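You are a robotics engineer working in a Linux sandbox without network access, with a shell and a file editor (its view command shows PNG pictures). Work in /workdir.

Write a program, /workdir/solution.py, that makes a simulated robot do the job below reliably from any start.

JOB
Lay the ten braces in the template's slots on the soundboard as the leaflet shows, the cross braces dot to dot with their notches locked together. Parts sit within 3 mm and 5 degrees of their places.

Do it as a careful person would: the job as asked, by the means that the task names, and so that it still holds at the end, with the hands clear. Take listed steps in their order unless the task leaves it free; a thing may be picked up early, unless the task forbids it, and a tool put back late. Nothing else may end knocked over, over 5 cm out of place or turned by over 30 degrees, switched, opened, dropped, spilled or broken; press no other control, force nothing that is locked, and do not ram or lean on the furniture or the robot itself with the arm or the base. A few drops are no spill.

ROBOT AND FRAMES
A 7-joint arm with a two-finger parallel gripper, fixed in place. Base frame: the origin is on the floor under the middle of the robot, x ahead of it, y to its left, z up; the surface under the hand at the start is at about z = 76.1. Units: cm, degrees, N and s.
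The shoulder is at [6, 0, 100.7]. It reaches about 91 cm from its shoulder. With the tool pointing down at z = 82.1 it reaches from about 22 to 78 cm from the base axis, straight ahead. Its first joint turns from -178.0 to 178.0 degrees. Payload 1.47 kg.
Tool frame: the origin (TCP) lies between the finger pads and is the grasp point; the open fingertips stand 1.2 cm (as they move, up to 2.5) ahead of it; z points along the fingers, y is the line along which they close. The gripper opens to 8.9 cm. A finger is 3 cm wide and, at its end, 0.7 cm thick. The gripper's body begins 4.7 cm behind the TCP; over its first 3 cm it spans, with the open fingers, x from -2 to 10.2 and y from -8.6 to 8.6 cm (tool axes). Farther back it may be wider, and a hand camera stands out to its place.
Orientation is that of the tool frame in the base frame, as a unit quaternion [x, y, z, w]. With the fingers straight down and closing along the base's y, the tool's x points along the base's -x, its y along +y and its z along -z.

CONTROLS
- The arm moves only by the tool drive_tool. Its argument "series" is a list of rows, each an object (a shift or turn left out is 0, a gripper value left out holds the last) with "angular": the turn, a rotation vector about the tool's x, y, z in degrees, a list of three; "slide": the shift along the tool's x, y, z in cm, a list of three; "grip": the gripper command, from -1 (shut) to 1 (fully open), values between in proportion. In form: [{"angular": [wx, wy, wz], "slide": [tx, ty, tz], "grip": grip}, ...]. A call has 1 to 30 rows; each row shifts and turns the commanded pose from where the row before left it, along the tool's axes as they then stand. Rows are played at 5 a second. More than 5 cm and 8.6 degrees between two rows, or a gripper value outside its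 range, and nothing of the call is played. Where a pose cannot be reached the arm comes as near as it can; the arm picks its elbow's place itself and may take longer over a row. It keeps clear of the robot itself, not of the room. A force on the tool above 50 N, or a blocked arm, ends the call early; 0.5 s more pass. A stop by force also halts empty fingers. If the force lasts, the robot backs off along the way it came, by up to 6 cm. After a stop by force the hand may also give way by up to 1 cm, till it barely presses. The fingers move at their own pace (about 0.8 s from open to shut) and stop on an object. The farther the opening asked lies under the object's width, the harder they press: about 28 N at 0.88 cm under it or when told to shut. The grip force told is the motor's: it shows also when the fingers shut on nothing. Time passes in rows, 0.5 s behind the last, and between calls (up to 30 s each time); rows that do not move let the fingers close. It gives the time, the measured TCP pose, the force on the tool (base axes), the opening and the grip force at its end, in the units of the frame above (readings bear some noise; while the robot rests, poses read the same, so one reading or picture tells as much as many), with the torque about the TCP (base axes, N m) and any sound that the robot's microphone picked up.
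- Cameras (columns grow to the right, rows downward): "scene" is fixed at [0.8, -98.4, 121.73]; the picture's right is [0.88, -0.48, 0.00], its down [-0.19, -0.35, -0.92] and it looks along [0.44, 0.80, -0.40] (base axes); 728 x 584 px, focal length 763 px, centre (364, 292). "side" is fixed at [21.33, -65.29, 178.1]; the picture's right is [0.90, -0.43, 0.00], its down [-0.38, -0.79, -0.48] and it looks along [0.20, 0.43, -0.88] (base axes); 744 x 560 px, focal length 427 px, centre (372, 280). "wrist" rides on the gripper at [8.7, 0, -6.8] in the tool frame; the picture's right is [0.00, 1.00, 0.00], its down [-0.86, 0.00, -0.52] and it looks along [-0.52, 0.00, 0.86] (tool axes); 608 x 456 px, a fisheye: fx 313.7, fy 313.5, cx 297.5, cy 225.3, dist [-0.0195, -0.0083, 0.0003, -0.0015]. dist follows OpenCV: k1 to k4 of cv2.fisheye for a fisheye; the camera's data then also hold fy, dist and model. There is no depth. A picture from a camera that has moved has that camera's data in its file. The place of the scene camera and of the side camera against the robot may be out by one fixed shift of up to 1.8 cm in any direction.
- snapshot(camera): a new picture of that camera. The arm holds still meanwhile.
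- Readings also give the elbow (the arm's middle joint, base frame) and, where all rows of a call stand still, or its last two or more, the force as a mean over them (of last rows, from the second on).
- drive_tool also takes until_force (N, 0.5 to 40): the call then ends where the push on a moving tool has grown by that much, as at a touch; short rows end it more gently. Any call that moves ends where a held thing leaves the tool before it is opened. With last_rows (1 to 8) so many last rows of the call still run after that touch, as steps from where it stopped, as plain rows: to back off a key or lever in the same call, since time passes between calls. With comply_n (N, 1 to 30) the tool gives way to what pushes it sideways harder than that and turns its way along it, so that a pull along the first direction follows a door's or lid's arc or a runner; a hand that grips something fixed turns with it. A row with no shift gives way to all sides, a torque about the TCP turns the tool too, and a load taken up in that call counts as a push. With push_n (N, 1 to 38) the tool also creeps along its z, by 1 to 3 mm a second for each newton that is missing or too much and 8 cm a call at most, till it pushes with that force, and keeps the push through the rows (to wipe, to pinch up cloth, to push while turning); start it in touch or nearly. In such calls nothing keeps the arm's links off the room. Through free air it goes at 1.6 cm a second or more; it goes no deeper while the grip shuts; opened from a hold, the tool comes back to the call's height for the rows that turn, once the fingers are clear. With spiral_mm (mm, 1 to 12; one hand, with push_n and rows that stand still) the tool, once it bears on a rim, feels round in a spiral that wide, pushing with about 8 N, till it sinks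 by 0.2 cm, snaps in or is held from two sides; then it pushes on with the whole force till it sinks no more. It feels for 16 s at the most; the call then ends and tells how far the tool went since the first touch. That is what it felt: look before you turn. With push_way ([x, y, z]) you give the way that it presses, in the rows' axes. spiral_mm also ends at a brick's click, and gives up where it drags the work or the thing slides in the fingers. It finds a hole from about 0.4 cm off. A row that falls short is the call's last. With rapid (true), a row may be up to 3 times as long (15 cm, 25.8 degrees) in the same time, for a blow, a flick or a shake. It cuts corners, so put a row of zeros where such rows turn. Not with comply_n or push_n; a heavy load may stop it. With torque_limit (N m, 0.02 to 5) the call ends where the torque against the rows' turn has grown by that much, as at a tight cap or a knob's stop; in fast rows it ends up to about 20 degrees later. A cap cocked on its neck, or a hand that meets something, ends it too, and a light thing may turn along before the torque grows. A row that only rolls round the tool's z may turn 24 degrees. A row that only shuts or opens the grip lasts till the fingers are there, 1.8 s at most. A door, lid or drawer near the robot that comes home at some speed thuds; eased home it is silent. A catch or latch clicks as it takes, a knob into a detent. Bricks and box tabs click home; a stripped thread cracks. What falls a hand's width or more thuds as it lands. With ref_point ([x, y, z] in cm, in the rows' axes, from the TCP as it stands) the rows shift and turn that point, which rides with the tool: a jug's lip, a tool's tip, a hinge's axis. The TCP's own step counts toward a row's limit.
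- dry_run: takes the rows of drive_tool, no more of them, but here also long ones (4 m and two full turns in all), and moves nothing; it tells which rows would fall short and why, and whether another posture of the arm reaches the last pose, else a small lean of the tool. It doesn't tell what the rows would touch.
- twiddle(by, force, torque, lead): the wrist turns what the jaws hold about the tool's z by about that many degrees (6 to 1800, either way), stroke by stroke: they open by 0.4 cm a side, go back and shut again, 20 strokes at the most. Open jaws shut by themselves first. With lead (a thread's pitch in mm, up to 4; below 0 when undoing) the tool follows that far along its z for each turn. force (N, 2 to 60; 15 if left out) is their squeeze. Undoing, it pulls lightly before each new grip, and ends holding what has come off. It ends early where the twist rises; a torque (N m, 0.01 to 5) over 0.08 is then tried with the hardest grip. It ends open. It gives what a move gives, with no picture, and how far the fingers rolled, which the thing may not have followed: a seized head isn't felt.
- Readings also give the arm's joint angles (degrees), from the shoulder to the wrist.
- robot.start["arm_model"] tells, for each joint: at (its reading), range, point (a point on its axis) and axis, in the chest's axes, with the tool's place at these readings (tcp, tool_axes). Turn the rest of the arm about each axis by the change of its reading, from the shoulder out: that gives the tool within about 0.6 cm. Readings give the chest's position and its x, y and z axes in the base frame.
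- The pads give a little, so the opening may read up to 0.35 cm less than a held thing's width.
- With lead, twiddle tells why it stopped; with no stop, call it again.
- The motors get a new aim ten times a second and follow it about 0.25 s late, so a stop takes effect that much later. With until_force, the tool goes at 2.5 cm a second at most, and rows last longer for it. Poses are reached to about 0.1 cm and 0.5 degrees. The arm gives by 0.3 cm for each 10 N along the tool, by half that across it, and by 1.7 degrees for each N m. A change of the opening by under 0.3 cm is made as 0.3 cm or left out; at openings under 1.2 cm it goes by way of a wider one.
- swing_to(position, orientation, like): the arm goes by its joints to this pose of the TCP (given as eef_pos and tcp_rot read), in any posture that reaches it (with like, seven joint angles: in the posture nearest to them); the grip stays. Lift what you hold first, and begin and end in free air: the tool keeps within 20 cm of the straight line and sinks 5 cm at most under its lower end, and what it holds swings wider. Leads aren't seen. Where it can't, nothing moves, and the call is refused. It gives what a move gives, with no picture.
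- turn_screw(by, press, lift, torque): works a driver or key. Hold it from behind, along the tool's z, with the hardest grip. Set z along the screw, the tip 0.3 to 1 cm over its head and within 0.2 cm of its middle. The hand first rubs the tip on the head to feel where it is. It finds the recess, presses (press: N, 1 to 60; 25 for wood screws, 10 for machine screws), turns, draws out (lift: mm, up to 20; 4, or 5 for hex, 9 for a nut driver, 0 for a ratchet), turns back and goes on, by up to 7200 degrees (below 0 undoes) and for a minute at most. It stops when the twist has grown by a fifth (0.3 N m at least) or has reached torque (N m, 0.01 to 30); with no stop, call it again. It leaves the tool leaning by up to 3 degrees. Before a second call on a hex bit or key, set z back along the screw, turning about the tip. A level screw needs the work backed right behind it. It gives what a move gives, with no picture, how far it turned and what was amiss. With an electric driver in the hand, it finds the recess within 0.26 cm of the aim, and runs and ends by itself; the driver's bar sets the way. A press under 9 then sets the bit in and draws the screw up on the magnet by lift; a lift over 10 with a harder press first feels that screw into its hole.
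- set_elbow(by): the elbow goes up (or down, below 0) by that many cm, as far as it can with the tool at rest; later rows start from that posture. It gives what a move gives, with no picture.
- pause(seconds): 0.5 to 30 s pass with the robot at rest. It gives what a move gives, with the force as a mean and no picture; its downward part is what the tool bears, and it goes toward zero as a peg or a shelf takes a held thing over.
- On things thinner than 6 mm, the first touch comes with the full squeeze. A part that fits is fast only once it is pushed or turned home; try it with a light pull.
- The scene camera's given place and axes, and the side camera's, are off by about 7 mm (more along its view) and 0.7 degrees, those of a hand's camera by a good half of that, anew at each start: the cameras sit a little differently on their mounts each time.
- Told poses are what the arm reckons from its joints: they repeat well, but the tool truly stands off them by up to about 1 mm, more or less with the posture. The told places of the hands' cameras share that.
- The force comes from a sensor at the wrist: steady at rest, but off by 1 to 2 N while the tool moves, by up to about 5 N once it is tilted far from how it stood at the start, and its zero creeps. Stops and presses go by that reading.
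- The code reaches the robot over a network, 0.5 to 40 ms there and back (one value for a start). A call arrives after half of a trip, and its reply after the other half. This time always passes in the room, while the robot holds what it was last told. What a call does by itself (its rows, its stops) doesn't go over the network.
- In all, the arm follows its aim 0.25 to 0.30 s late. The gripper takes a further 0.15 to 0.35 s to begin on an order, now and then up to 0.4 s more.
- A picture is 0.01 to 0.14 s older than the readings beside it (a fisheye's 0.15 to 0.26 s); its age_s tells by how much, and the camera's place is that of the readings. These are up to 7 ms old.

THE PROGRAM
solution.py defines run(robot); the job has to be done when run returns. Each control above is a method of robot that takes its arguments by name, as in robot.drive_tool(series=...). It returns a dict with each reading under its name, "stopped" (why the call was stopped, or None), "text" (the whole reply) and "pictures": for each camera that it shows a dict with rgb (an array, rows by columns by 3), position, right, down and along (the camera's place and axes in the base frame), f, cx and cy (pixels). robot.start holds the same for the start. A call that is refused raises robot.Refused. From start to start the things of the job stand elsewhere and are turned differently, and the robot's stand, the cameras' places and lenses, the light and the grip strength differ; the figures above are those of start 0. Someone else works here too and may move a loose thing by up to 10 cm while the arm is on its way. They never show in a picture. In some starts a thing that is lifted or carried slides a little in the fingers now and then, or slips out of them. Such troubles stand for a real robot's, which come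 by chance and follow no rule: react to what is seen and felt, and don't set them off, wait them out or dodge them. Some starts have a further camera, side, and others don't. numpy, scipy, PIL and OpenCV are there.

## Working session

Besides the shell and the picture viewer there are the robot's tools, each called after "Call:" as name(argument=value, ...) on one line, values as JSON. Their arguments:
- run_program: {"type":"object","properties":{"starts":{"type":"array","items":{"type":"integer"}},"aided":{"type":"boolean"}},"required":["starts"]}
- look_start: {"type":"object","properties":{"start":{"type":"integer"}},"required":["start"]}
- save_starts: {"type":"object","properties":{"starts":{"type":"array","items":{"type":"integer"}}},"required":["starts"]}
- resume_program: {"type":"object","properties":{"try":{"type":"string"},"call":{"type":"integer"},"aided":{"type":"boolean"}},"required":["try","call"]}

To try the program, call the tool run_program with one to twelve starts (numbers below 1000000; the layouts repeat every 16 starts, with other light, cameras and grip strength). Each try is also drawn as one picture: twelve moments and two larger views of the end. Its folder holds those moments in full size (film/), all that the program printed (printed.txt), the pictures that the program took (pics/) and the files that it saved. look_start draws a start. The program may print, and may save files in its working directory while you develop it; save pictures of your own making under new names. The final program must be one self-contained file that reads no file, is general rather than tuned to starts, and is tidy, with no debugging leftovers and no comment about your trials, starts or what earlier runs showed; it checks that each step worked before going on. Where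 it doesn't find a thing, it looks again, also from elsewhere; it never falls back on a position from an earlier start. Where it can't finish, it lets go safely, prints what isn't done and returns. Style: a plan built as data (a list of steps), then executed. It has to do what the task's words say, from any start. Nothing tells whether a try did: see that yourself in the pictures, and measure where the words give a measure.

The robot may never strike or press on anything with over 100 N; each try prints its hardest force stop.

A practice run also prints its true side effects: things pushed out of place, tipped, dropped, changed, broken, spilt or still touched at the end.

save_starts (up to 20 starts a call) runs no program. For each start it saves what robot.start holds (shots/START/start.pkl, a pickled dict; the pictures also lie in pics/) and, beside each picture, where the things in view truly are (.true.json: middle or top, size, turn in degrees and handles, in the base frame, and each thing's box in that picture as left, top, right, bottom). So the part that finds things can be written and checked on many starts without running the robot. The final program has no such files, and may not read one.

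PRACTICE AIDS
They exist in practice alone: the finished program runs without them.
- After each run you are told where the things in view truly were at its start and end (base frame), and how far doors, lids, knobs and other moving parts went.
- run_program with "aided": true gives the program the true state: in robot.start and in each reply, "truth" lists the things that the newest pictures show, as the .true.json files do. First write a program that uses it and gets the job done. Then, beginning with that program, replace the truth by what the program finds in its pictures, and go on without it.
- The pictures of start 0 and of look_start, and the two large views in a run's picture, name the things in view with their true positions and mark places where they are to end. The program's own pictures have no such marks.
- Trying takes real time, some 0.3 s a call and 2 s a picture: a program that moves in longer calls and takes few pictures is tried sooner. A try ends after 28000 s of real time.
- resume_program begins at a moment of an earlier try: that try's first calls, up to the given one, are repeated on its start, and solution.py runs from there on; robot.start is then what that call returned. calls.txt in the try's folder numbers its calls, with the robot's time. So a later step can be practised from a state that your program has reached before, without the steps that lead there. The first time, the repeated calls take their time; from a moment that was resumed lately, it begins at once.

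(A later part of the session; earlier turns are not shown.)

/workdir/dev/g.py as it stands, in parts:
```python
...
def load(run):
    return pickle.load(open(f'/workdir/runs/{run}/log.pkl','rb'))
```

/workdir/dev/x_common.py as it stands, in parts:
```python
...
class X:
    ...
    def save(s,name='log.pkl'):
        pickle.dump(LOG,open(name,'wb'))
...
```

```bash
cd /workdir; ls -la . dev runs shots | head -100; cat dev/x_common.py; cat dev/g.py
```

```text
.:
total 36
drwxr-xr-x  7 agent agent 4096 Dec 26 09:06 .
drwxr-xr-x 22 root  root  4096 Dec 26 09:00 ..
drwxr-xr-x  2 agent agent 4096 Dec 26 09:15 dev
drwxr-xr-x  2 agent agent 4096 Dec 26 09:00 pics
drwxr-xr-x  9 agent agent 4096 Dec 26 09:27 runs
drwxr-xr-x 18 agent agent 4096 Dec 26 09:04 shots
-rw-r--r--  1 agent agent 5074 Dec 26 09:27 solution.py
drwxr-xr-x  3 agent agent 4096 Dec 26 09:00 start0

dev:
total 32
drwxr-xr-x 2 agent agent 4096 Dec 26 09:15 .
drwxr-xr-x 7 agent agent 4096 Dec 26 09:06 ..
-rw-r--r-- 1 agent agent 2183 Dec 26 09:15 ba.pkl
-rw-r--r-- 1 agent agent 2042 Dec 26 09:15 ba.py
-rw-r--r-- 1 agent agent 5993 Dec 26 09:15 ba2.py
-rw-r--r-- 1 agent agent 1579 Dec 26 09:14 g.py
-rw-r--r-- 1 agent agent 3097 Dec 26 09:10 x_common.py

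runs:
total 36
drwxr-xr-x 9 agent agent 4096 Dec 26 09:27 .
drwxr-xr-x 7 agent agent 4096 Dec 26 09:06 ..
drwxr-xr-x 3 agent agent 4096 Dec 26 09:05 002_start10
drwxr-xr-x 4 agent agent 4096 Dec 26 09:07 003_start0
drwxr-xr-x 4 agent agent 4096 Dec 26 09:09 004_start0
drwxr-xr-x 4 agent agent 4096 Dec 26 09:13 005_start0
drwxr-xr-x 4 agent agent 4096 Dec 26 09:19 006_start0
drwxr-xr-x 4 agent agent 4096 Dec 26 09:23 007_start0
drwxr-xr-x 4 agent agent 4096 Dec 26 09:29 008_start0

shots:
total 72
drwxr-xr-x 18 agent agent 4096 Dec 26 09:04 .
drwxr-xr-x  7 agent agent 4096 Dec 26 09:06 ..
drwxr-xr-x  3 agent agent 4096 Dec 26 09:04 0
drwxr-xr-x  3 agent agent 4096 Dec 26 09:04 1
drwxr-xr-x  3 agent agent 4096 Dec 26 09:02 10
drwxr-xr-x  3 agent agent 4096 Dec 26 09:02 11
drwxr-xr-x  3 agent agent 4096 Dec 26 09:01 12
drwxr-xr-x  3 agent agent 4096 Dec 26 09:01 13
drwxr-xr-x  3 agent agent 4096 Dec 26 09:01 14
drwxr-xr-x  3 agent agent 4096 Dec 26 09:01 15
drwxr-xr-x  3 agent agent 4096 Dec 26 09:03 2
drwxr-xr-x  3 agent agent 4096 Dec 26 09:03 3
drwxr-xr-x  3 agent agent 4096 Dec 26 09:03 4
drwxr-xr-x  3 agent agent 4096 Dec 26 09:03 5
drwxr-xr-x  3 agent agent 4096 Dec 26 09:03 6
drwxr-xr-x  3 agent agent 4096 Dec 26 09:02 7
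drwxr-xr-x  3 agent agent 4096 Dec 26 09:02 8
drwxr-xr-x  3 agent agent 4096 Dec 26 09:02 9
import numpy as np, pickle, time, os
from scipy.spatial.transform import Rotation as Rot
np.set_printoptions(suppress=True,linewidth=200)
LOG=[]
class X:
    def __init__(s,robot):
        s.r=robot; s.last=robot.start
    def pose(s):
        return np.array(s.last['eef_pos']),Rot.from_quat(s.last['tcp_rot']).as_matrix()
    def drive(s,rows,**k):
        s.last=s.r.drive_tool(series=rows,**k); return s.last
    def rep(s,tag,p=None,R=None):
        p1,R1=s.pose(); L=s.last
        e='' if p is None else f"err {np.round(p1-p,2)} {np.round(np.degrees(Rot.from_matrix(R.T@R1).as_rotvec()),2)}"
        print(tag,p1,e,L['stopped'],L['joint angles'],L['time_s'],L['ft_force'],L['wrist_torque'],L['finger_gap'],L['finger_force'])
    def goto(s,p,R,step=3.0,grip=None,still=2,**k):
        p0,R0=s.pose(); p=np.array(p,float)
        w=Rot.from_matrix(R0.T@R).as_rotvec()
        n=int(max(1,np.ceil(np.linalg.norm(p-p0)/step),np.ceil(np.degrees(np.linalg.norm(w))/8)))
        rows=[]
        for i in range(n):
            Ri=R0@Rot.from_rotvec(w*i/n).as_matrix()
            row={'angular':list(np.degrees(w)/n),'slide':list(Ri.T@(p-p0)/n)}
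            if grip is not None: row['grip']=grip
            rows.append(row)
        rows+=[{'slide':[0,0,0]}]*still
        for i in range(0,len(rows),30):
            s.drive(rows[i:i+30],**k)
            if s.last['stopped']: break
        s.rep('goto',p,R)
    def grip(s,g):
        s.drive([{'grip':g}]); s.rep(f'grip {g}')
    def snap(s,tag,cam='wrist'):
        d=s.r.snapshot(camera=cam)
        LOG.append((tag,d,s.last))
        return d
    def save(s,name='log.pkl'):
        pickle.dump(LOG,open(name,'wb'))
def down(psi,pitch=0,roll=0):
    """psi: heading of the tool's x; pitch>0 turns the camera to look more straight down"""
    R0=np.diag([1.,-1,-1])
    return Rot.from_euler('z',psi,degrees=True).as_matrix()@R0@Rot.from_euler('YX',[pitch,roll],degrees=True).as_matrix()
CAM=np.array([8.66,0,-6.75]); ALONG=np.array([-0.517,0,0.856])
def look(target,dist,R):
    return np.array(target)-R@(CAM+ALONG*dist)
class Kin:
    def __init__(s,start):
        m=start['arm_model']; s.at=np.array(m['at']); s.pt=np.array(m['point'])+start['chest position']; s.ax=np.array(m['axis']); s.ax/=np.linalg.norm(s.ax,axis=1)[:,None]
        s.tcp=np.array(m['tcp'])+start['chest position']; s.R=Rot.from_matrix(np.array(m['tool_axes']).T).as_matrix(); s.rng=np.array(m['range'])
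    def fk(s,q):
        R=np.eye(3); t=np.zeros(3); pts=[]
        for a,p,d in zip(s.ax,s.pt,np.radians(np.array(q)-s.at)):
            pts.append(R@p+t)
            Ri=Rot.from_rotvec(a*d).as_matrix(); t=t+R@(p-Ri@p); R=R@Ri
        return R@s.tcp+t,R@s.R,np.array(pts)
    def ik(s,p,R):
        from scipy.optimize import least_squares
        az=np.degrees(np.arctan2(p[1],p[0]-6)); psi=np.degrees(np.arctan2(R[1,0],R[0,0]))
        q0=np.array([az,0,0,100,0,80,(az-psi+180)%360-180])
        def f(q):
            a,b,_=s.fk(q); return np.r_[a-p,20*Rot.from_matrix(R.T@b).as_rotvec(),q[2]*0.1]
        r=least_squares(f,q0); return r.x,np.abs(r.fun).max()
import numpy as np, pickle, cv2
from scipy.spatial.transform import Rotation as Rot
from scipy.ndimage import map_coordinates, gaussian_filter
from PIL import Image
np.set_printoptions(suppress=True,linewidth=200,precision=3)
class Cam:
    def __init__(s,pic):
        s.pic=pic; s.rgb=pic['rgb']; s.t=np.array(pic['position'],float)
        s.R=Rot.from_matrix(np.array([pic['right'],pic['down'],pic['along']]).T).as_matrix()
        s.f=np.array([pic['f'],pic.get('fy',pic['f'])]); s.c=np.array([pic['cx'],pic['cy']]); s.k=np.array(pic['dist']) if pic.get('model')=='fisheye' else None
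    def moved(s,d,intr=None):
        import copy
        c=copy.copy(s); c.t=s.t+s.R@d[:3]; c.R=s.R@Rot.from_rotvec(d[3:6]).as_matrix()
        if intr is not None: c.f=s.f*(1+intr[0]); c.c=s.c+intr[1:3]; c.k=s.k+np.array([intr[3],0,0,0])
        return c
    def project(s,P):
        q=(P-s.t)@s.R
        if s.k is None: return q[...,:2]/q[...,2:]*s.f+s.c
        r=np.hypot(q[...,0],q[...,1])+1e-12; th=np.arctan2(r,q[...,2]); t2=th*th; k=s.k
        td=th*(1+t2*(k[0]+t2*(k[1]+t2*(k[2]+t2*k[3]))))
        return q[...,:2]*(td/r)[...,None]*s.f+s.c
def ortho(cam,o,ang,xr,yr,z,res,img=None):
    xs=np.arange(xr[0],xr[1],res); ys=np.arange(yr[1],yr[0],-res); X,Y=np.meshgrid(xs,ys); c,s=np.cos(ang),np.sin(ang)
    P=np.stack([o[0]+c*X-s*Y,o[1]+s*X+c*Y,np.full_like(X,z)],-1); uv=cam.project(P).astype(np.float32)
    return cv2.remap(cam.rgb if img is None else img,uv[...,0],uv[...,1],cv2.INTER_CUBIC)
def load(run):
    return pickle.load(open(f'/workdir/runs/{run}/log.pkl','rb'))
```

```bash
cd /workdir; cat dev/ba.py; cat dev/ba2.py; cat solution.py | tail -80
```

```text
import sys; sys.path.insert(0,'/workdir/dev')
from g import *
from scipy.optimize import least_squares
from scipy.ndimage import gaussian_filter1d
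L=load('005_start0'); cams=[Cam(L[i][1]['pictures']['wrist']) for i in range(21)]
def fingermask(uv):
    u,v=uv[...,0],uv[...,1]
    return (u<8)|(u>600)|(v<8)|(v>430)|(np.hypot(u-304,v-228)>305)|((v>282)&((u<205)|(u>408)))
# dots first
def blob(c,kind):
    a=c.rgb.astype(float); R,G,B=a[...,0],a[...,1],a[...,2]
    m=(B-R if kind else R-1.5*G-0.5*B+20)
    m=gaussian_filter(m,1); P=np.array([42-0.6+(-8.3 if kind else 8.3),-8-5.1,76.3]); uv=c.project(P)
    if fingermask(uv) or fingermask(uv+12) or fingermask(uv-12): return None
    x0,y0=max(0,int(uv[0])-22),max(0,int(uv[1])-22); w=m[y0:y0+44,x0:x0+44]; w=np.clip(w-0.6*w.max(),0,None); yy,xx=np.mgrid[:w.shape[0],:w.shape[1]]
    return np.array([x0+(w*xx).sum()/w.sum(),y0+(w*yy).sum()/w.sum()])
obs=[(i,k,blob(c,k)) for i,c in enumerate(cams) for k in (0,1)]; obs=[o for o in obs if o[2] is not None]
def f(x):
    return np.concatenate([cams[i].moved(x[:6]).project(np.r_[x[6+2*k:8+2*k],x[10]])-uv for i,k,uv in obs])
r=least_squares(f,np.r_[np.zeros(6),49.7,-13.1,33.1,-13.1,76.3],loss='soft_l1'); print(r.x,np.degrees(r.x[3:6]),np.std(r.fun),len(obs)); print(r.fun.reshape(-1,2).T)
he=r.x[:6]; red,blue=r.x[6:8],r.x[8:10]; z=r.x[10]
ay=(blue-red)/np.linalg.norm(blue-red); ang=np.arctan2(ay[1],ay[0])-np.pi/2; o=(red+blue)/2+6.45*np.array([np.cos(ang),np.sin(ang)])
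pickle.dump((he,o,ang,z),open('/tmp/init.pkl','wb'))
ims=[ortho(cams[i].moved(he),o,ang,(-23,27),(-18,18),z,0.03) for i in (0,1,2,3,5,6)]
im=np.clip(np.percentile(np.array(ims),65,axis=0)*1.5,0,255).astype(np.uint8)
for x in range(-22,27,2):
    u=int((x+23)/0.03); cv2.line(im,(u,0),(u,12),(255,255,0)); cv2.putText(im,str(x),(u-8,28),0,0.45,(255,255,0))
for y in range(-16,18,2):
    v=int((18-y)/0.03); cv2.line(im,(0,v),(12,v),(255,255,0)); cv2.putText(im,str(y),(14,v+4),0,0.45,(255,255,0))
Image.fromarray(im).save('/tmp/a.png'); print(o,np.degrees(ang),z)
import sys; sys.path.insert(0,'/workdir/dev')
from g import *
from scipy.optimize import least_squares
from scipy.ndimage import gaussian_filter1d
L=load('005_start0'); cams=[Cam(L[i][1]['pictures']['wrist']) for i in range(21)]
he,o,ang,z=pickle.load(open('/tmp/init.pkl','rb'))
o=o-0.26*np.array([np.cos(ang),np.sin(ang)])
def px(u,v): return np.array([u*0.03-23+0.26,18-v*0.03])
def fingermask(uv):
    u,v=uv[...,0],uv[...,1]
    return (u<8)|(u>600)|(v<8)|(v>430)|(np.hypot(u-304,v-228)>305)|((v>282)&((u<205)|(u>408)))
raw=[((1182,177),(485,870),30),((1180,1025),(485,328),30),((1128,322),(1357,920),27),((1272,260),(1463,703),27),((300,257),(300,943),44),((159,355),(159,844),35),
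 ((851,254),(894,411),27),((954,152),(995,313),27),((851,948),(894,789),27),((952,1050),(995,888),27)]
S=[]
for a,b,w in raw:
    a,b=px(*a),px(*b); S.append([*(a+b)/2,np.arctan2(*(b-a)[::-1]),np.linalg.norm(b-a),w*0.03])
S=np.array(S)
out=np.array([px(*p) for p in [(1547,600),(1535,470),(1500,330),(1430,200),(1300,105),(1140,75),(1000,103),(850,185),(720,265),(620,292),(520,270),(420,232),(310,213),(200,235),(120,300),(78,420),(63,600)]])
ph=np.arctan2(out[:,1],out[:,0]); from scipy.interpolate import CubicSpline
NK=37; kn=np.linspace(0,np.pi,NK); rk=CubicSpline(ph,np.hypot(*out.T),bc_type='clamped')(kn)
extra=np.array([px(508,600)[0],4.47, -6.2,8.06,0.65,0.0, 5.67,2.9,8.64,5.65,0.3])
M0=np.r_[S.ravel(),extra,rk]
def model(M):
    S=M[:50].reshape(10,5); hx,hr,dx,dy,dr,dz,b0,by0,b1,by1,bz=M[50:61]; rk=M[61:]
    P=[];N=[];K=[]
    def add(p,n,k,z=0):
        p=np.atleast_2d(p); P.append(np.c_[p,np.full(len(p),z)]); N.append(np.c_[np.broadcast_to(n,p.shape),np.zeros(len(p))]); K.append(np.full(len(p),k))
    for i,(cx,cy,a,l,w) in enumerate(S):
        u=np.array([np.cos(a),np.sin(a)]); n=np.array([-u[1],u[0]]); c=np.array([cx,cy]); l0=M0[5*i+3]
        t=np.linspace(-l0/2+.4,l0/2-.4,int(l0/0.4))
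        if i<2: t=t[np.abs(t-3.15)>0.9]
        for s in (1,-1):
            add(c+t[:,None]*u+s*n*w/2,s*n,i); add(c+s*u*l/2+np.array([-.15,0,.15])[:,None]*n,s*u,i)
    a=np.linspace(0,2*np.pi,60,endpoint=False); n=np.c_[np.cos(a),np.sin(a)]
    add(np.array([hx,0])+hr*n,n,10)
    add(np.array([dx,-dy])+dr*n[::4],n[::4],11,dz); add(np.array([dx,dy])+dr*n[::4],n[::4],12,dz)
    cor=np.array([[b0,by0],[b1,by1],[b1,-by1],[b0,-by0]])
    for j in range(4):
        a,b=cor[j],cor[(j+1)%4]; t=np.linspace(.12,.88,[8,20,8,12][j]); d=(b-a)/np.linalg.norm(b-a); add(a+t[:,None]*(b-a),np.array([-d[1],d[0]]),13,bz)
    cs=CubicSpline(kn,rk,bc_type='clamped'); a=np.linspace(-np.pi,np.pi,240,endpoint=False); r=cs(np.abs(a)); dr_=cs(np.abs(a),1)*np.sign(a)
    e=np.c_[np.cos(a),np.sin(a)]; tt=np.c_[-e[:,1],e[:,0]]; n=e*r[:,None]-tt*dr_[:,None]; n/=np.linalg.norm(n,axis=1)[:,None]
    add(e*r[:,None],-n,14)
    return np.concatenate(P),np.concatenate(N),np.concatenate(K)   # normals point to the template's top
def world(P,b,vec=False):
    R=Rot.from_euler('z',b[3]).as_matrix(); return P@R.T+(0 if vec else b[:3])
def chans(c):
    a=c.rgb.astype(np.float32); R,G,B=a[...,0],a[...,1],a[...,2]
    return {'s':B-0.3*R,'r':-(R-G),'b':-(B-R),'p':-(R+G)/2}
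CH=[chans(c) for c in cams]
def search(c,ch,P,N,K,rng):
    uv=c.project(P); T=np.cross(N,[0,0,1.]); t=c.project(P+0.02*T)-uv; t/=np.linalg.norm(t,axis=1)[:,None]; n=np.c_[-t[:,1],t[:,0]]; n*=np.sign(np.sum(n*(c.project(P+0.02*N)-uv),1))[:,None]
    st=0.25; s=np.arange(-rng-3,rng+3.01,st); G=uv[:,None,None]+s[None,:,None,None]*n[:,None,None]+np.array([-1.5,0,1.5])[None,None,:,None]*t[:,None,None]
    prof=np.zeros((len(P),len(s)))
    for key,m in (('s',(K<=10)|(K==14)),('r',K==11),('b',K==12),('p',K==13)):
        g=G[m].reshape(m.sum(),-1,2).astype(np.float32); prof[m]=cv2.remap(ch[key],g[...,0],g[...,1],cv2.INTER_LINEAR).reshape(m.sum(),-1,3).mean(2)
    d=gaussian_filter1d(prof,0.8/st,axis=1,order=1)/st; k0=int(3/st); j=k0+np.argmax(d[:,k0:-k0],1); i=np.arange(len(P))
    a,b,e=d[i,j-1],d[i,j],d[i,j+1]; off=s[j]+st*0.5*(a-e)/np.minimum(a-2*b+e,-1e-6)
    v=(c.t-P); ok=(b>3)&(b>=a)&(b>=e)&~fingermask(uv)&(v[:,2]/np.linalg.norm(v,axis=1)>0.55)
    return np.flatnonzero(ok),(uv+off[:,None]*n)[ok],n[ok]
nM=len(M0); nV=len(cams)
x=np.r_[he,np.zeros(4),o,z,ang,M0,np.zeros(6*nV)]
def unpack(x): return x[:6],x[6:10],x[10:14],x[14:14+nM],x[14+nM:].reshape(nV,6)
FREE_INTR=len(sys.argv)>1
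def res(x,obs,only=None):
    he,intr,b,M,V=unpack(x); P=world(model(M)[0],b); r=[]
    for i,(idx,uv,n) in enumerate(obs):
        r.append(np.sum((cams[i].moved(V[i]).moved(he,intr).project(P[idx])-uv)*n,1))
    return np.concatenate(r)
for it,rng in enumerate([4,3,2,2,1.5,1.5]):
    he,intr,b,M,V=unpack(x); P,N,K=model(M); P=world(P,b); N=world(N,b,True)
    obs=[search(c.moved(V[i]).moved(he,intr),CH[i],P,N,K,rng) for i,c in enumerate(cams)]
    vid=np.concatenate([np.full(len(o_[0]),i) for i,o_ in enumerate(obs)])
    for k in range(2):
        r=res(x,obs); J=np.zeros((len(r),len(x)))
        for j in range(14+nM):
            y=x.copy(); y[j]+=1e-5; J[:,j]=(res(y,obs)-r)/1e-5
        for j in range(6):
            y=x.copy(); y[14+nM+j::6]+=1e-5; J[np.arange(len(r)),14+nM+6*vid+j]=(res(y,obs)-r)/1e-5
        w=1/(1+(r/0.4)**2)/0.4**2
        pr=np.r_[np.full(6,1e-2),np.full(4,1e-3 if FREE_INTR else 1e12),np.full(4,1e-6),np.full(nM,1e-1),np.tile(np.r_[np.full(3,1/0.03**2),np.full(3,1/0.001**2)],nV)]
        x0=x.copy(); x0[6:10]=0; x0[14+nM:]=0
        x=x-np.linalg.solve(J.T@(J*w[:,None])+np.diag(pr),J.T@(w*r)+pr*(x-x0))
    print(it,len(r),np.median(np.abs(r))*1.48)
he,intr,b,M,V=unpack(x)
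print('he',he[:3],np.degrees(he[3:]),'intr',intr*[100,1,1,100],'b',b[:3],np.degrees(b[3]))
S=M[:50].reshape(10,5).copy(); S[:,2]=np.degrees(S[:,2]); print(S); print(M[50:61]); print(M[61:]); print(np.c_[V[:,:3],np.degrees(V[:,3:])])
KK=np.concatenate([K[o_[0]] for o_ in obs]); print([round(float(np.median(np.abs(r[KK==k]))*1.48),2) for k in range(15)])
pickle.dump((he,intr,b,M,V),open('/workdir/dev/ba.pkl','wb'))
        p1,R1=s.pose(); L=s.last
        e='' if p is None else f"err {np.round(p1-p,2)} {np.round(np.degrees(Rot.from_matrix(R.T@R1).as_rotvec()),2)}"
        print(tag,p1,e,L['stopped'],L['joint angles'],L['time_s'],L['ft_force'],L['wrist_torque'],L['finger_gap'],L['finger_force'])
    def goto(s,p,R,step=3.0,grip=None,still=2,**k):
        p0,R0=s.pose(); p=np.array(p,float)
        w=Rot.from_matrix(R0.T@R).as_rotvec()
        n=int(max(1,np.ceil(np.linalg.norm(p-p0)/step),np.ceil(np.degrees(np.linalg.norm(w))/8)))
        rows=[]
        for i in range(n):
            Ri=R0@Rot.from_rotvec(w*i/n).as_matrix()
            row={'angular':list(np.degrees(w)/n),'slide':list(Ri.T@(p-p0)/n)}
            if grip is not None: row['grip']=grip
            rows.append(row)
        rows+=[{'slide':[0,0,0]}]*still
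        for i in range(0,len(rows),30):
            s.drive(rows[i:i+30],**k)
            if s.last['stopped']: break
        s.rep('goto',p,R)
    def grip(s,g):
        s.drive([{'grip':g}]); s.rep(f'grip {g}')
    def snap(s,tag,cam='wrist'):
        d=s.r.snapshot(camera=cam)
        LOG.append((tag,d,s.last))
        return d
    def save(s,name='log.pkl'):
        pickle.dump(LOG,open(name,'wb'))
def down(psi,pitch=0,roll=0):
    """psi: heading of the tool's x; pitch>0 turns the camera to look more straight down"""
    R0=np.diag([1.,-1,-1])
    return Rot.from_euler('z',psi,degrees=True).as_matrix()@R0@Rot.from_euler('YX',[pitch,roll],degrees=True).as_matrix()
CAM=np.array([8.66,0,-6.75]); ALONG=np.array([-0.517,0,0.856])
def look(target,dist,R):
    return np.array(target)-R@(CAM+ALONG*dist)
class Kin:
    def __init__(s,start):
        m=start['arm_model']; s.at=np.array(m['at']); s.pt=np.array(m['point'])+start['chest position']; s.ax=np.array(m['axis']); s.ax/=np.linalg.norm(s.ax,axis=1)[:,None]
        s.tcp=np.array(m['tcp'])+start['chest position']; s.R=Rot.from_matrix(np.array(m['tool_axes']).T).as_matrix(); s.rng=np.array(m['range'])
    def fk(s,q):
        R=np.eye(3); t=np.zeros(3); pts=[]
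        for a,p,d in zip(s.ax,s.pt,np.radians(np.array(q)-s.at)):
            pts.append(R@p+t)
            Ri=Rot.from_rotvec(a*d).as_matrix(); t=t+R@(p-Ri@p); R=R@Ri
        return R@s.tcp+t,R@s.R,np.array(pts)
    def ik(s,p,R):
        from scipy.optimize import least_squares
        az=np.degrees(np.arctan2(p[1],p[0]-6)); psi=np.degrees(np.arctan2(R[1,0],R[0,0]))
        q0=np.array([az,0,0,100,0,80,(az-psi+180)%360-180])
        def f(q):
            a,b,_=s.fk(q); return np.r_[a-p,20*Rot.from_matrix(R.T@b).as_rotvec(),q[2]*0.1]
        r=least_squares(f,q0); return r.x,np.abs(r.fun).max()
def run(robot):
    x=X(robot); K=Kin(robot.start)
    def swing(p,R):
        q,_=K.ik(np.array(p,float),R)
        x.last=robot.swing_to(position=[float(v) for v in p],orientation=[float(v) for v in Rot.from_matrix(R).as_quat()],like=[float(v) for v in q]); x.last=robot.pause(seconds=0.5); x.rep('swing',np.array(p),R)
    def st(tag):
        p,R=x.pose(); print(tag,np.round(R0.T@(p-p0),2),np.round(np.degrees(Rot.from_matrix(R0.T@R).as_rotvec()),2),x.last['time_s'])
    p0=np.array([44,-4,86.]); R0=down(-37); swing(p0,R0); st('start')
    for i in range(4):
        a=3.2; x.drive([{'angular':[a,0,0]},{},{'angular':[0,a,0]},{},{'angular':[-a,0,0]},{},{'angular':[0,-a,0]},{}]); st('comm 0.18')
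    for i in range(4):
        a=3.2; x.drive([{'angular':[a,0,0]},{'angular':[0,-a/2,0]},{'angular':[-a,0,0]},{'angular':[0,a/2,0]}]); st('comm -0.09')
    for i in range(5):
        x.drive([{'angular':[0,0,1.84]},{},{'slide':[1,0,0]},{},{'angular':[0,0,-1.84]},{},{'slide':[-1,0,0]},{}]); st('y 0.032')
    R=down(28); swing([38,-45,84],R); x.grip(-0.6); x.snap('hand','scene'); x.snap('hand','side')
    R=down(-62); swing([38,-45,84],R); x.snap('hand','scene'); x.snap('hand','side'); x.grip(1)
    T={t['name']:t for t in robot.start['truth']}
    for n,flips in (('short tone bar',(0,)),('narrow transverse brace',(0,)),('wide transverse brace',(0,180)),('finger brace',(0,180)),('long tone bar',(0,180))):
        t=T[n]
        for fl in flips:
            az=np.degrees(np.arctan2(t['centre'][1],t['centre'][0]-6))
            psi=t['yaw']+90+fl
            if len(flips)==1 and np.cos(np.radians(psi-az))>0: psi+=180
            for pitch in (-15,25):
                R=down(psi,pitch); p=look(t['centre'],18,R)
                try: swing(p,R); x.snap(n)
                except robot.Refused as e: print(n,e)
    for az in (-50,-17,17,50):
        R=down(az,30); swing([6+48*np.cos(np.radians(az)),48*np.sin(np.radians(az)),106],R); x.snap('survey')
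    x.save()
```

View /workdir/start0/pics/000_side.png

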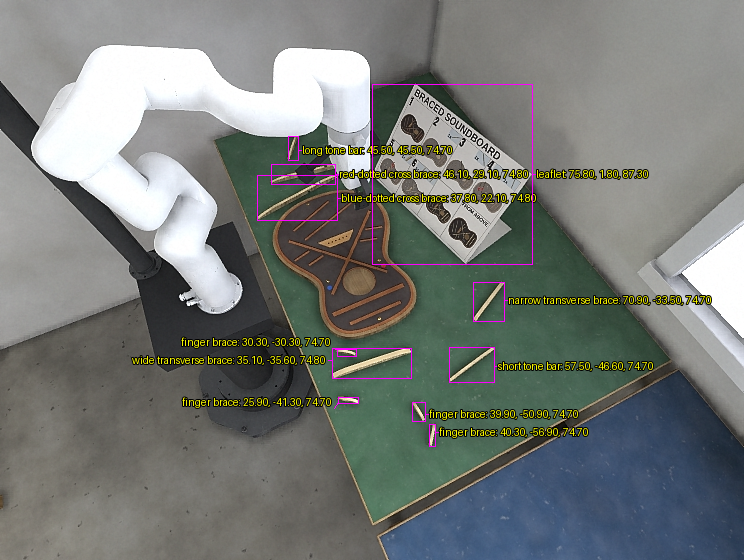

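View /workdir/start0/pics/000_scene.png

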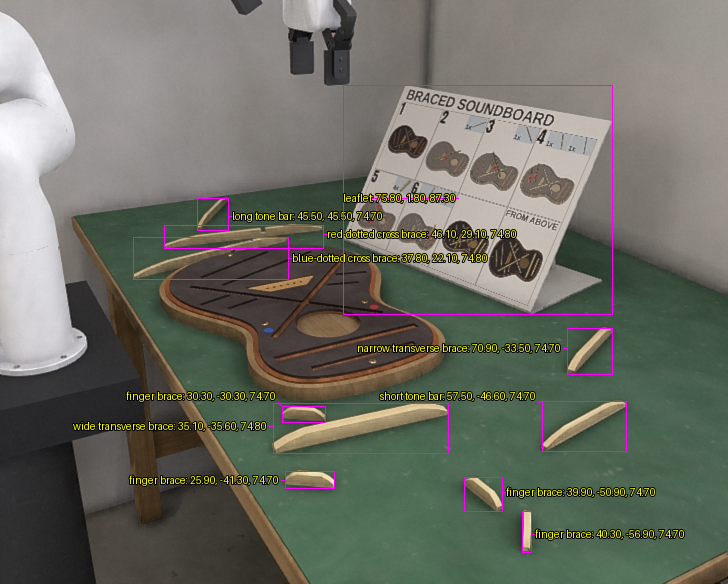

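View /workdir/start0/pics/000_wrist.png

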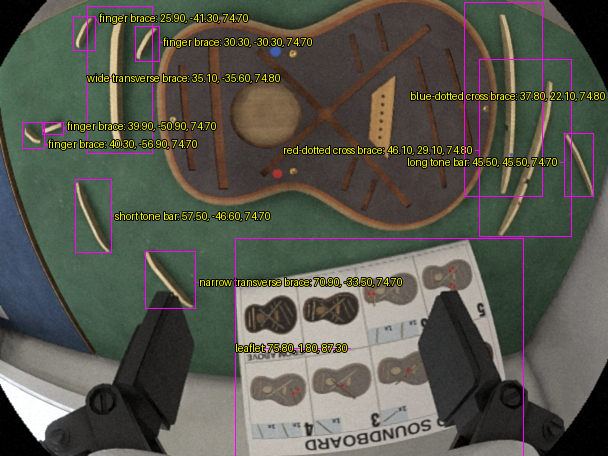

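```bash
cd /workdir; cat runs/008_start0/printed.txt | cut -c1-200 | tail -60; cat > /tmp/v.py <<'E'
import sys; sys.path.insert(0,'/workdir/dev')
from g import *
L=load('008_start0')
for i,(t,d,l) in enumerate(L): print(i,t,list(d['pictures']))
ims=[list(d['pictures'].values())[0]['rgb'] for t,d,l in L if t not in('hand',)]
n=len(ims); 
while len(ims)%4: ims.append(np.zeros_like(ims[0]))
g=np.vstack([np.hstack(ims[i:i+4]) for i in range(0,len(ims),4)])
Image.fromarray(g).resize((g.shape[1]*3//4,g.shape[0]*3//4)).save('/tmp/a.png')
ims=[list(d['pictures'].values())[0]['rgb'][:560,:728] for t,d,l in L if t in('hand',)]
g=np.vstack([np.hstack(ims[i:i+2]) for i in range(0,len(ims),2)])
Image.fromarray(g).save('/tmp/b.png')
E
python3 /tmp/v.py
```

```text
swing [44.01 -3.97 86.03] err [0.01 0.03 0.03] [-0.11  0.04  0.2 ] None [-11.0, -7.1, 5.0, 144.0, 0.8, 43.2, 30.6] 4.4 [-0.3, 0.0, 0.4] [0.0, -0.05, 0.0] 8.88 0.0
start [-0.01 -0.03 -0.03] [-0.11  0.04  0.2 ] 4.4
comm 0.18 [ 0.02 -0.01 -0.06] [0.15 0.07 0.09] 6.5
comm 0.18 [ 0.03 -0.01  0.02] [-0.04 -0.11  0.45] 8.6
comm 0.18 [-0.03  0.05  0.02] [0.   0.   0.45] 10.8
comm 0.18 [-0.04  0.03  0.02] [0.15 0.07 0.81] 12.9
comm -0.09 [-0.02  0.04  0.02] [ 0.14 -0.29  0.7 ] 14.2
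comm -0.09 [-0.05  0.04  0.  ] [0.04 0.11 0.7 ] 15.7
comm -0.09 [0.   0.   0.01] [ 0.11 -0.04  0.45] 17.1
comm -0.09 [-0.04 -0.06  0.  ] [ 0.18 -0.18  0.45] 18.5
y 0.032 [-0.01  0.05  0.  ] [ 0.18 -0.18  0.56] 20.6
y 0.032 [-0.06  0.07  0.01] [0.29 0.14 0.3 ] 22.7
y 0.032 [ 0.02  0.14 -0.02] [0.  0.  0.3] 24.9
y 0.032 [ 0.02  0.15 -0.02] [-0.04 -0.11  0.3 ] 27.0
y 0.032 [0.03 0.17 0.  ] [-0.04 -0.11  0.45] 29.1
swing [ 38.   -44.99  84.03] err [0.   0.01 0.03] [-0.11 -0.03 -0.02] None [-52.8, 23.9, -1.9, 107.2, 1.0, 48.8, -83.2] 33.1 [-0.1, 0.0, 0.0] [0.0, -0.02, 0.0] 8.88 0.0
grip -0.6 [ 38.   -44.99  84.03]  None [-52.8, 23.9, -1.9, 107.2, 1.0, 48.8, -83.2] 34.9 [-0.2, 0.0, -0.1] [0.0, -0.02, 0.01] 1.8 0.0
swing [ 37.99 -44.97  84.03] err [-0.01  0.03  0.03] [-0.06 -0.1  -0.15] None [-54.5, 24.0, -0.1, 107.1, 0.1, 49.0, 7.1] 38.4 [-0.5, -0.3, -0.1] [0.04, -0.07, 0.0] 1.8 0.1
grip 1 [ 37.98 -44.97  84.02]  None [-54.5, 24.0, -0.1, 107.1, 0.1, 49.0, 7.1] 40.2 [-0.5, -0.3, -0.1] [0.04, -0.08, 0.0] 8.85 0.1
swing [ 56.98 -43.81  82.86] err [-0.02 -0.03 -0.04] [-0.09  0.07 -0.05] None [-39.0, 40.1, 0.9, 86.5, -15.3, 43.0, -128.1] 44.6 [-0.4, -0.3, 0.1] [0.05, -0.06, 0.02] 8.85 0.1
short tone bar it found no way there; nothing moved
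swing [ 69.65 -30.92  82.91] err [0.01 0.01 0.01] [ 0.02  0.08 -0.05] None [-24.1, 47.6, 0.9, 73.5, -13.8, 48.3, -131.4] 46.7 [-0.2, -0.2, -0.3] [0.01, -0.03, 0.01] 8.85 0.0
narrow transverse brace it found no way there; nothing moved
swing [ 35.45 -32.78  82.96] err [ 0.   -0.02 -0.04] [ 0.07 -0.15  0.11] None [-42.0, 3.2, -3.3, 141.4, -25.2, 28.2, -106.6] 49.8 [-0.2, -0.4, -0.3] [0.04, -0.03, 0.0] 8.85 0.1
swing [ 34.71 -38.65  82.91] err [-0.02  0.   -0.01] [-0.06 -0.04  0.13] None [-60.4, 27.1, 0.4, 103.4, 15.5, 70.6, -150.8] 52.4 [-0.1, -0.7, 0.1] [0.08, -0.01, 0.0] 8.85 0.0
swing [ 34.69 -38.42  82.99] err [-0.06  0.02 -0.01] [ 0.21  0.   -0.07] None [-54.5, 20.4, -2.9, 113.0, 12.4, 58.8, 32.0] 57.8 [-0.4, -0.3, -0.1] [0.05, -0.06, -0.01] 8.85 0.1
swing [ 35.51 -32.52  82.93] err [0.04 0.03 0.01] [ 0.06  0.04 -0.01] None [-41.4, 2.3, -2.1, 143.8, -48.7, 26.6, 96.2] 60.8 [-0.4, -0.3, -0.3] [0.01, -0.05, 0.02] 8.85 0.0
swing [ 32.04 -27.95  82.88] err [ 0.06  0.03 -0.02] [-0.12 -0.16  0.16] None [-37.7, -3.0, -3.6, 146.8, -25.6, 37.4, -74.6] 65.9 [-0.2, -0.4, -0.3] [0.05, -0.03, 0.01] 8.85 0.0
swing [ 28.52 -32.78  82.8 ] err [ 0.03  0.01 -0.02] [ 0.01 -0.1   0.03] None [-64.0, 8.4, -1.8, 131.8, 26.4, 55.9, -138.0] 68.9 [-0.2, -0.4, 0.1] [0.05, -0.02, 0.02] 8.85 0.0
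swing [ 28.6  -32.6   82.93] err [-0.02  0.02  0.03] [ 0.23 -0.21 -0.3 ] None [-49.2, 3.8, -12.1, 137.0, 19.9, 47.5, 49.8] 74.3 [0.0, -0.1, -0.1] [0.03, -0.01, 0.0] 8.85 0.1
swing [ 32.1  -27.81  82.81] err [-0.01  0.   -0.01] [-0.12 -0.31 -0.1 ] None [-34.0, -1.2, -2.5, 145.4, -38.3, 42.6, 119.7] 77.5 [-0.3, -0.3, -0.1] [0.03, -0.04, 0.01] 8.85 0.0
swing [43.21 47.2  82.89] err [ 0.03  0.02 -0.01] [ 0.09 -0.    0.05] None [54.9, 34.4, 2.0, 93.0, -19.8, 55.0, -75.6] 83.0 [-0.4, -0.2, -0.1] [0.03, -0.07, 0.02] 8.85 0.1
swing [48.   43.73 82.84] err [0.01 0.04 0.02] [ 0.18  0.22 -0.02] None [35.8, 40.4, 2.9, 83.9, 24.6, 65.2, -118.4] 85.7 [-0.4, -0.4, -0.1] [0.06, -0.05, -0.04] 8.85 0.1
swing [47.82 43.83 82.93] err [0.   0.01 0.03] [-0.22 -0.15 -0.02] None [41.8, 37.2, -0.4, 87.9, 17.3, 59.6, 68.0] 91.1 [-0.1, -0.1, 0.0] [0.02, -0.02, 0.0] 8.85 0.1
swing [43.01 47.32 82.83] err [-0.    0.01  0.01] [ 0.03 -0.24  0.02] None [59.7, 36.0, 0.4, 91.8, -29.6, 58.6, 113.1] 93.7 [0.1, -0.4, 0.1] [0.05, 0.02, 0.02] 8.85 0.0
swing [ 36.88 -36.77 106.04] err [0.03 0.   0.04] [ 0.12 -0.13 -0.02] None [-48.8, -20.6, -1.1, 133.8, -0.5, 36.9, 0.3] 97.7 [-0.4, -0.1, 0.0] [0.01, -0.06, 0.03] 8.85 0.0
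swing [ 51.92 -14.14 106.04] err [ 0.02 -0.11  0.04] [-0.07 -0.11 -0.12] None [-16.5, -20.6, -0.6, 133.7, -0.3, 37.0, 0.0] 100.9 [-0.5, -0.4, 0.1] [0.07, -0.05, 0.05] 8.85 0.1
swing [ 51.87  13.91 105.96] err [-0.03 -0.12 -0.04] [-0.16 -0.01  0.04] None [16.6, -20.8, 0.2, 134.1, 0.1, 36.8, -0.1] 103.3 [0.0, -0.5, 0.0] [0.08, 0.0, 0.05] 8.85 0.1
swing [ 36.82  36.6  105.99] err [-0.03 -0.17 -0.01] [-0.07  0.18  0.25] None [48.8, -21.1, 1.0, 134.4, 0.8, 36.5, -0.4] 105.7 [-0.2, -0.3, 0.1] [0.04, -0.02, 0.01] 8.85 0.0
0 hand ['scene']
1 hand ['side']
2 hand ['scene']
3 hand ['side']
4 short tone bar ['wrist']
5 narrow transverse brace ['wrist']
6 wide transverse brace ['wrist']
7 wide transverse brace ['wrist']
8 wide transverse brace ['wrist']
9 wide transverse brace ['wrist']
10 finger brace ['wrist']
11 finger brace ['wrist']
12 finger brace ['wrist']
13 finger brace ['wrist']
14 long tone bar ['wrist']
15 long tone bar ['wrist']
16 long tone bar ['wrist']
17 long tone bar ['wrist']
18 survey ['wrist']
19 survey ['wrist']
20 survey ['wrist']
21 survey ['wrist']
```

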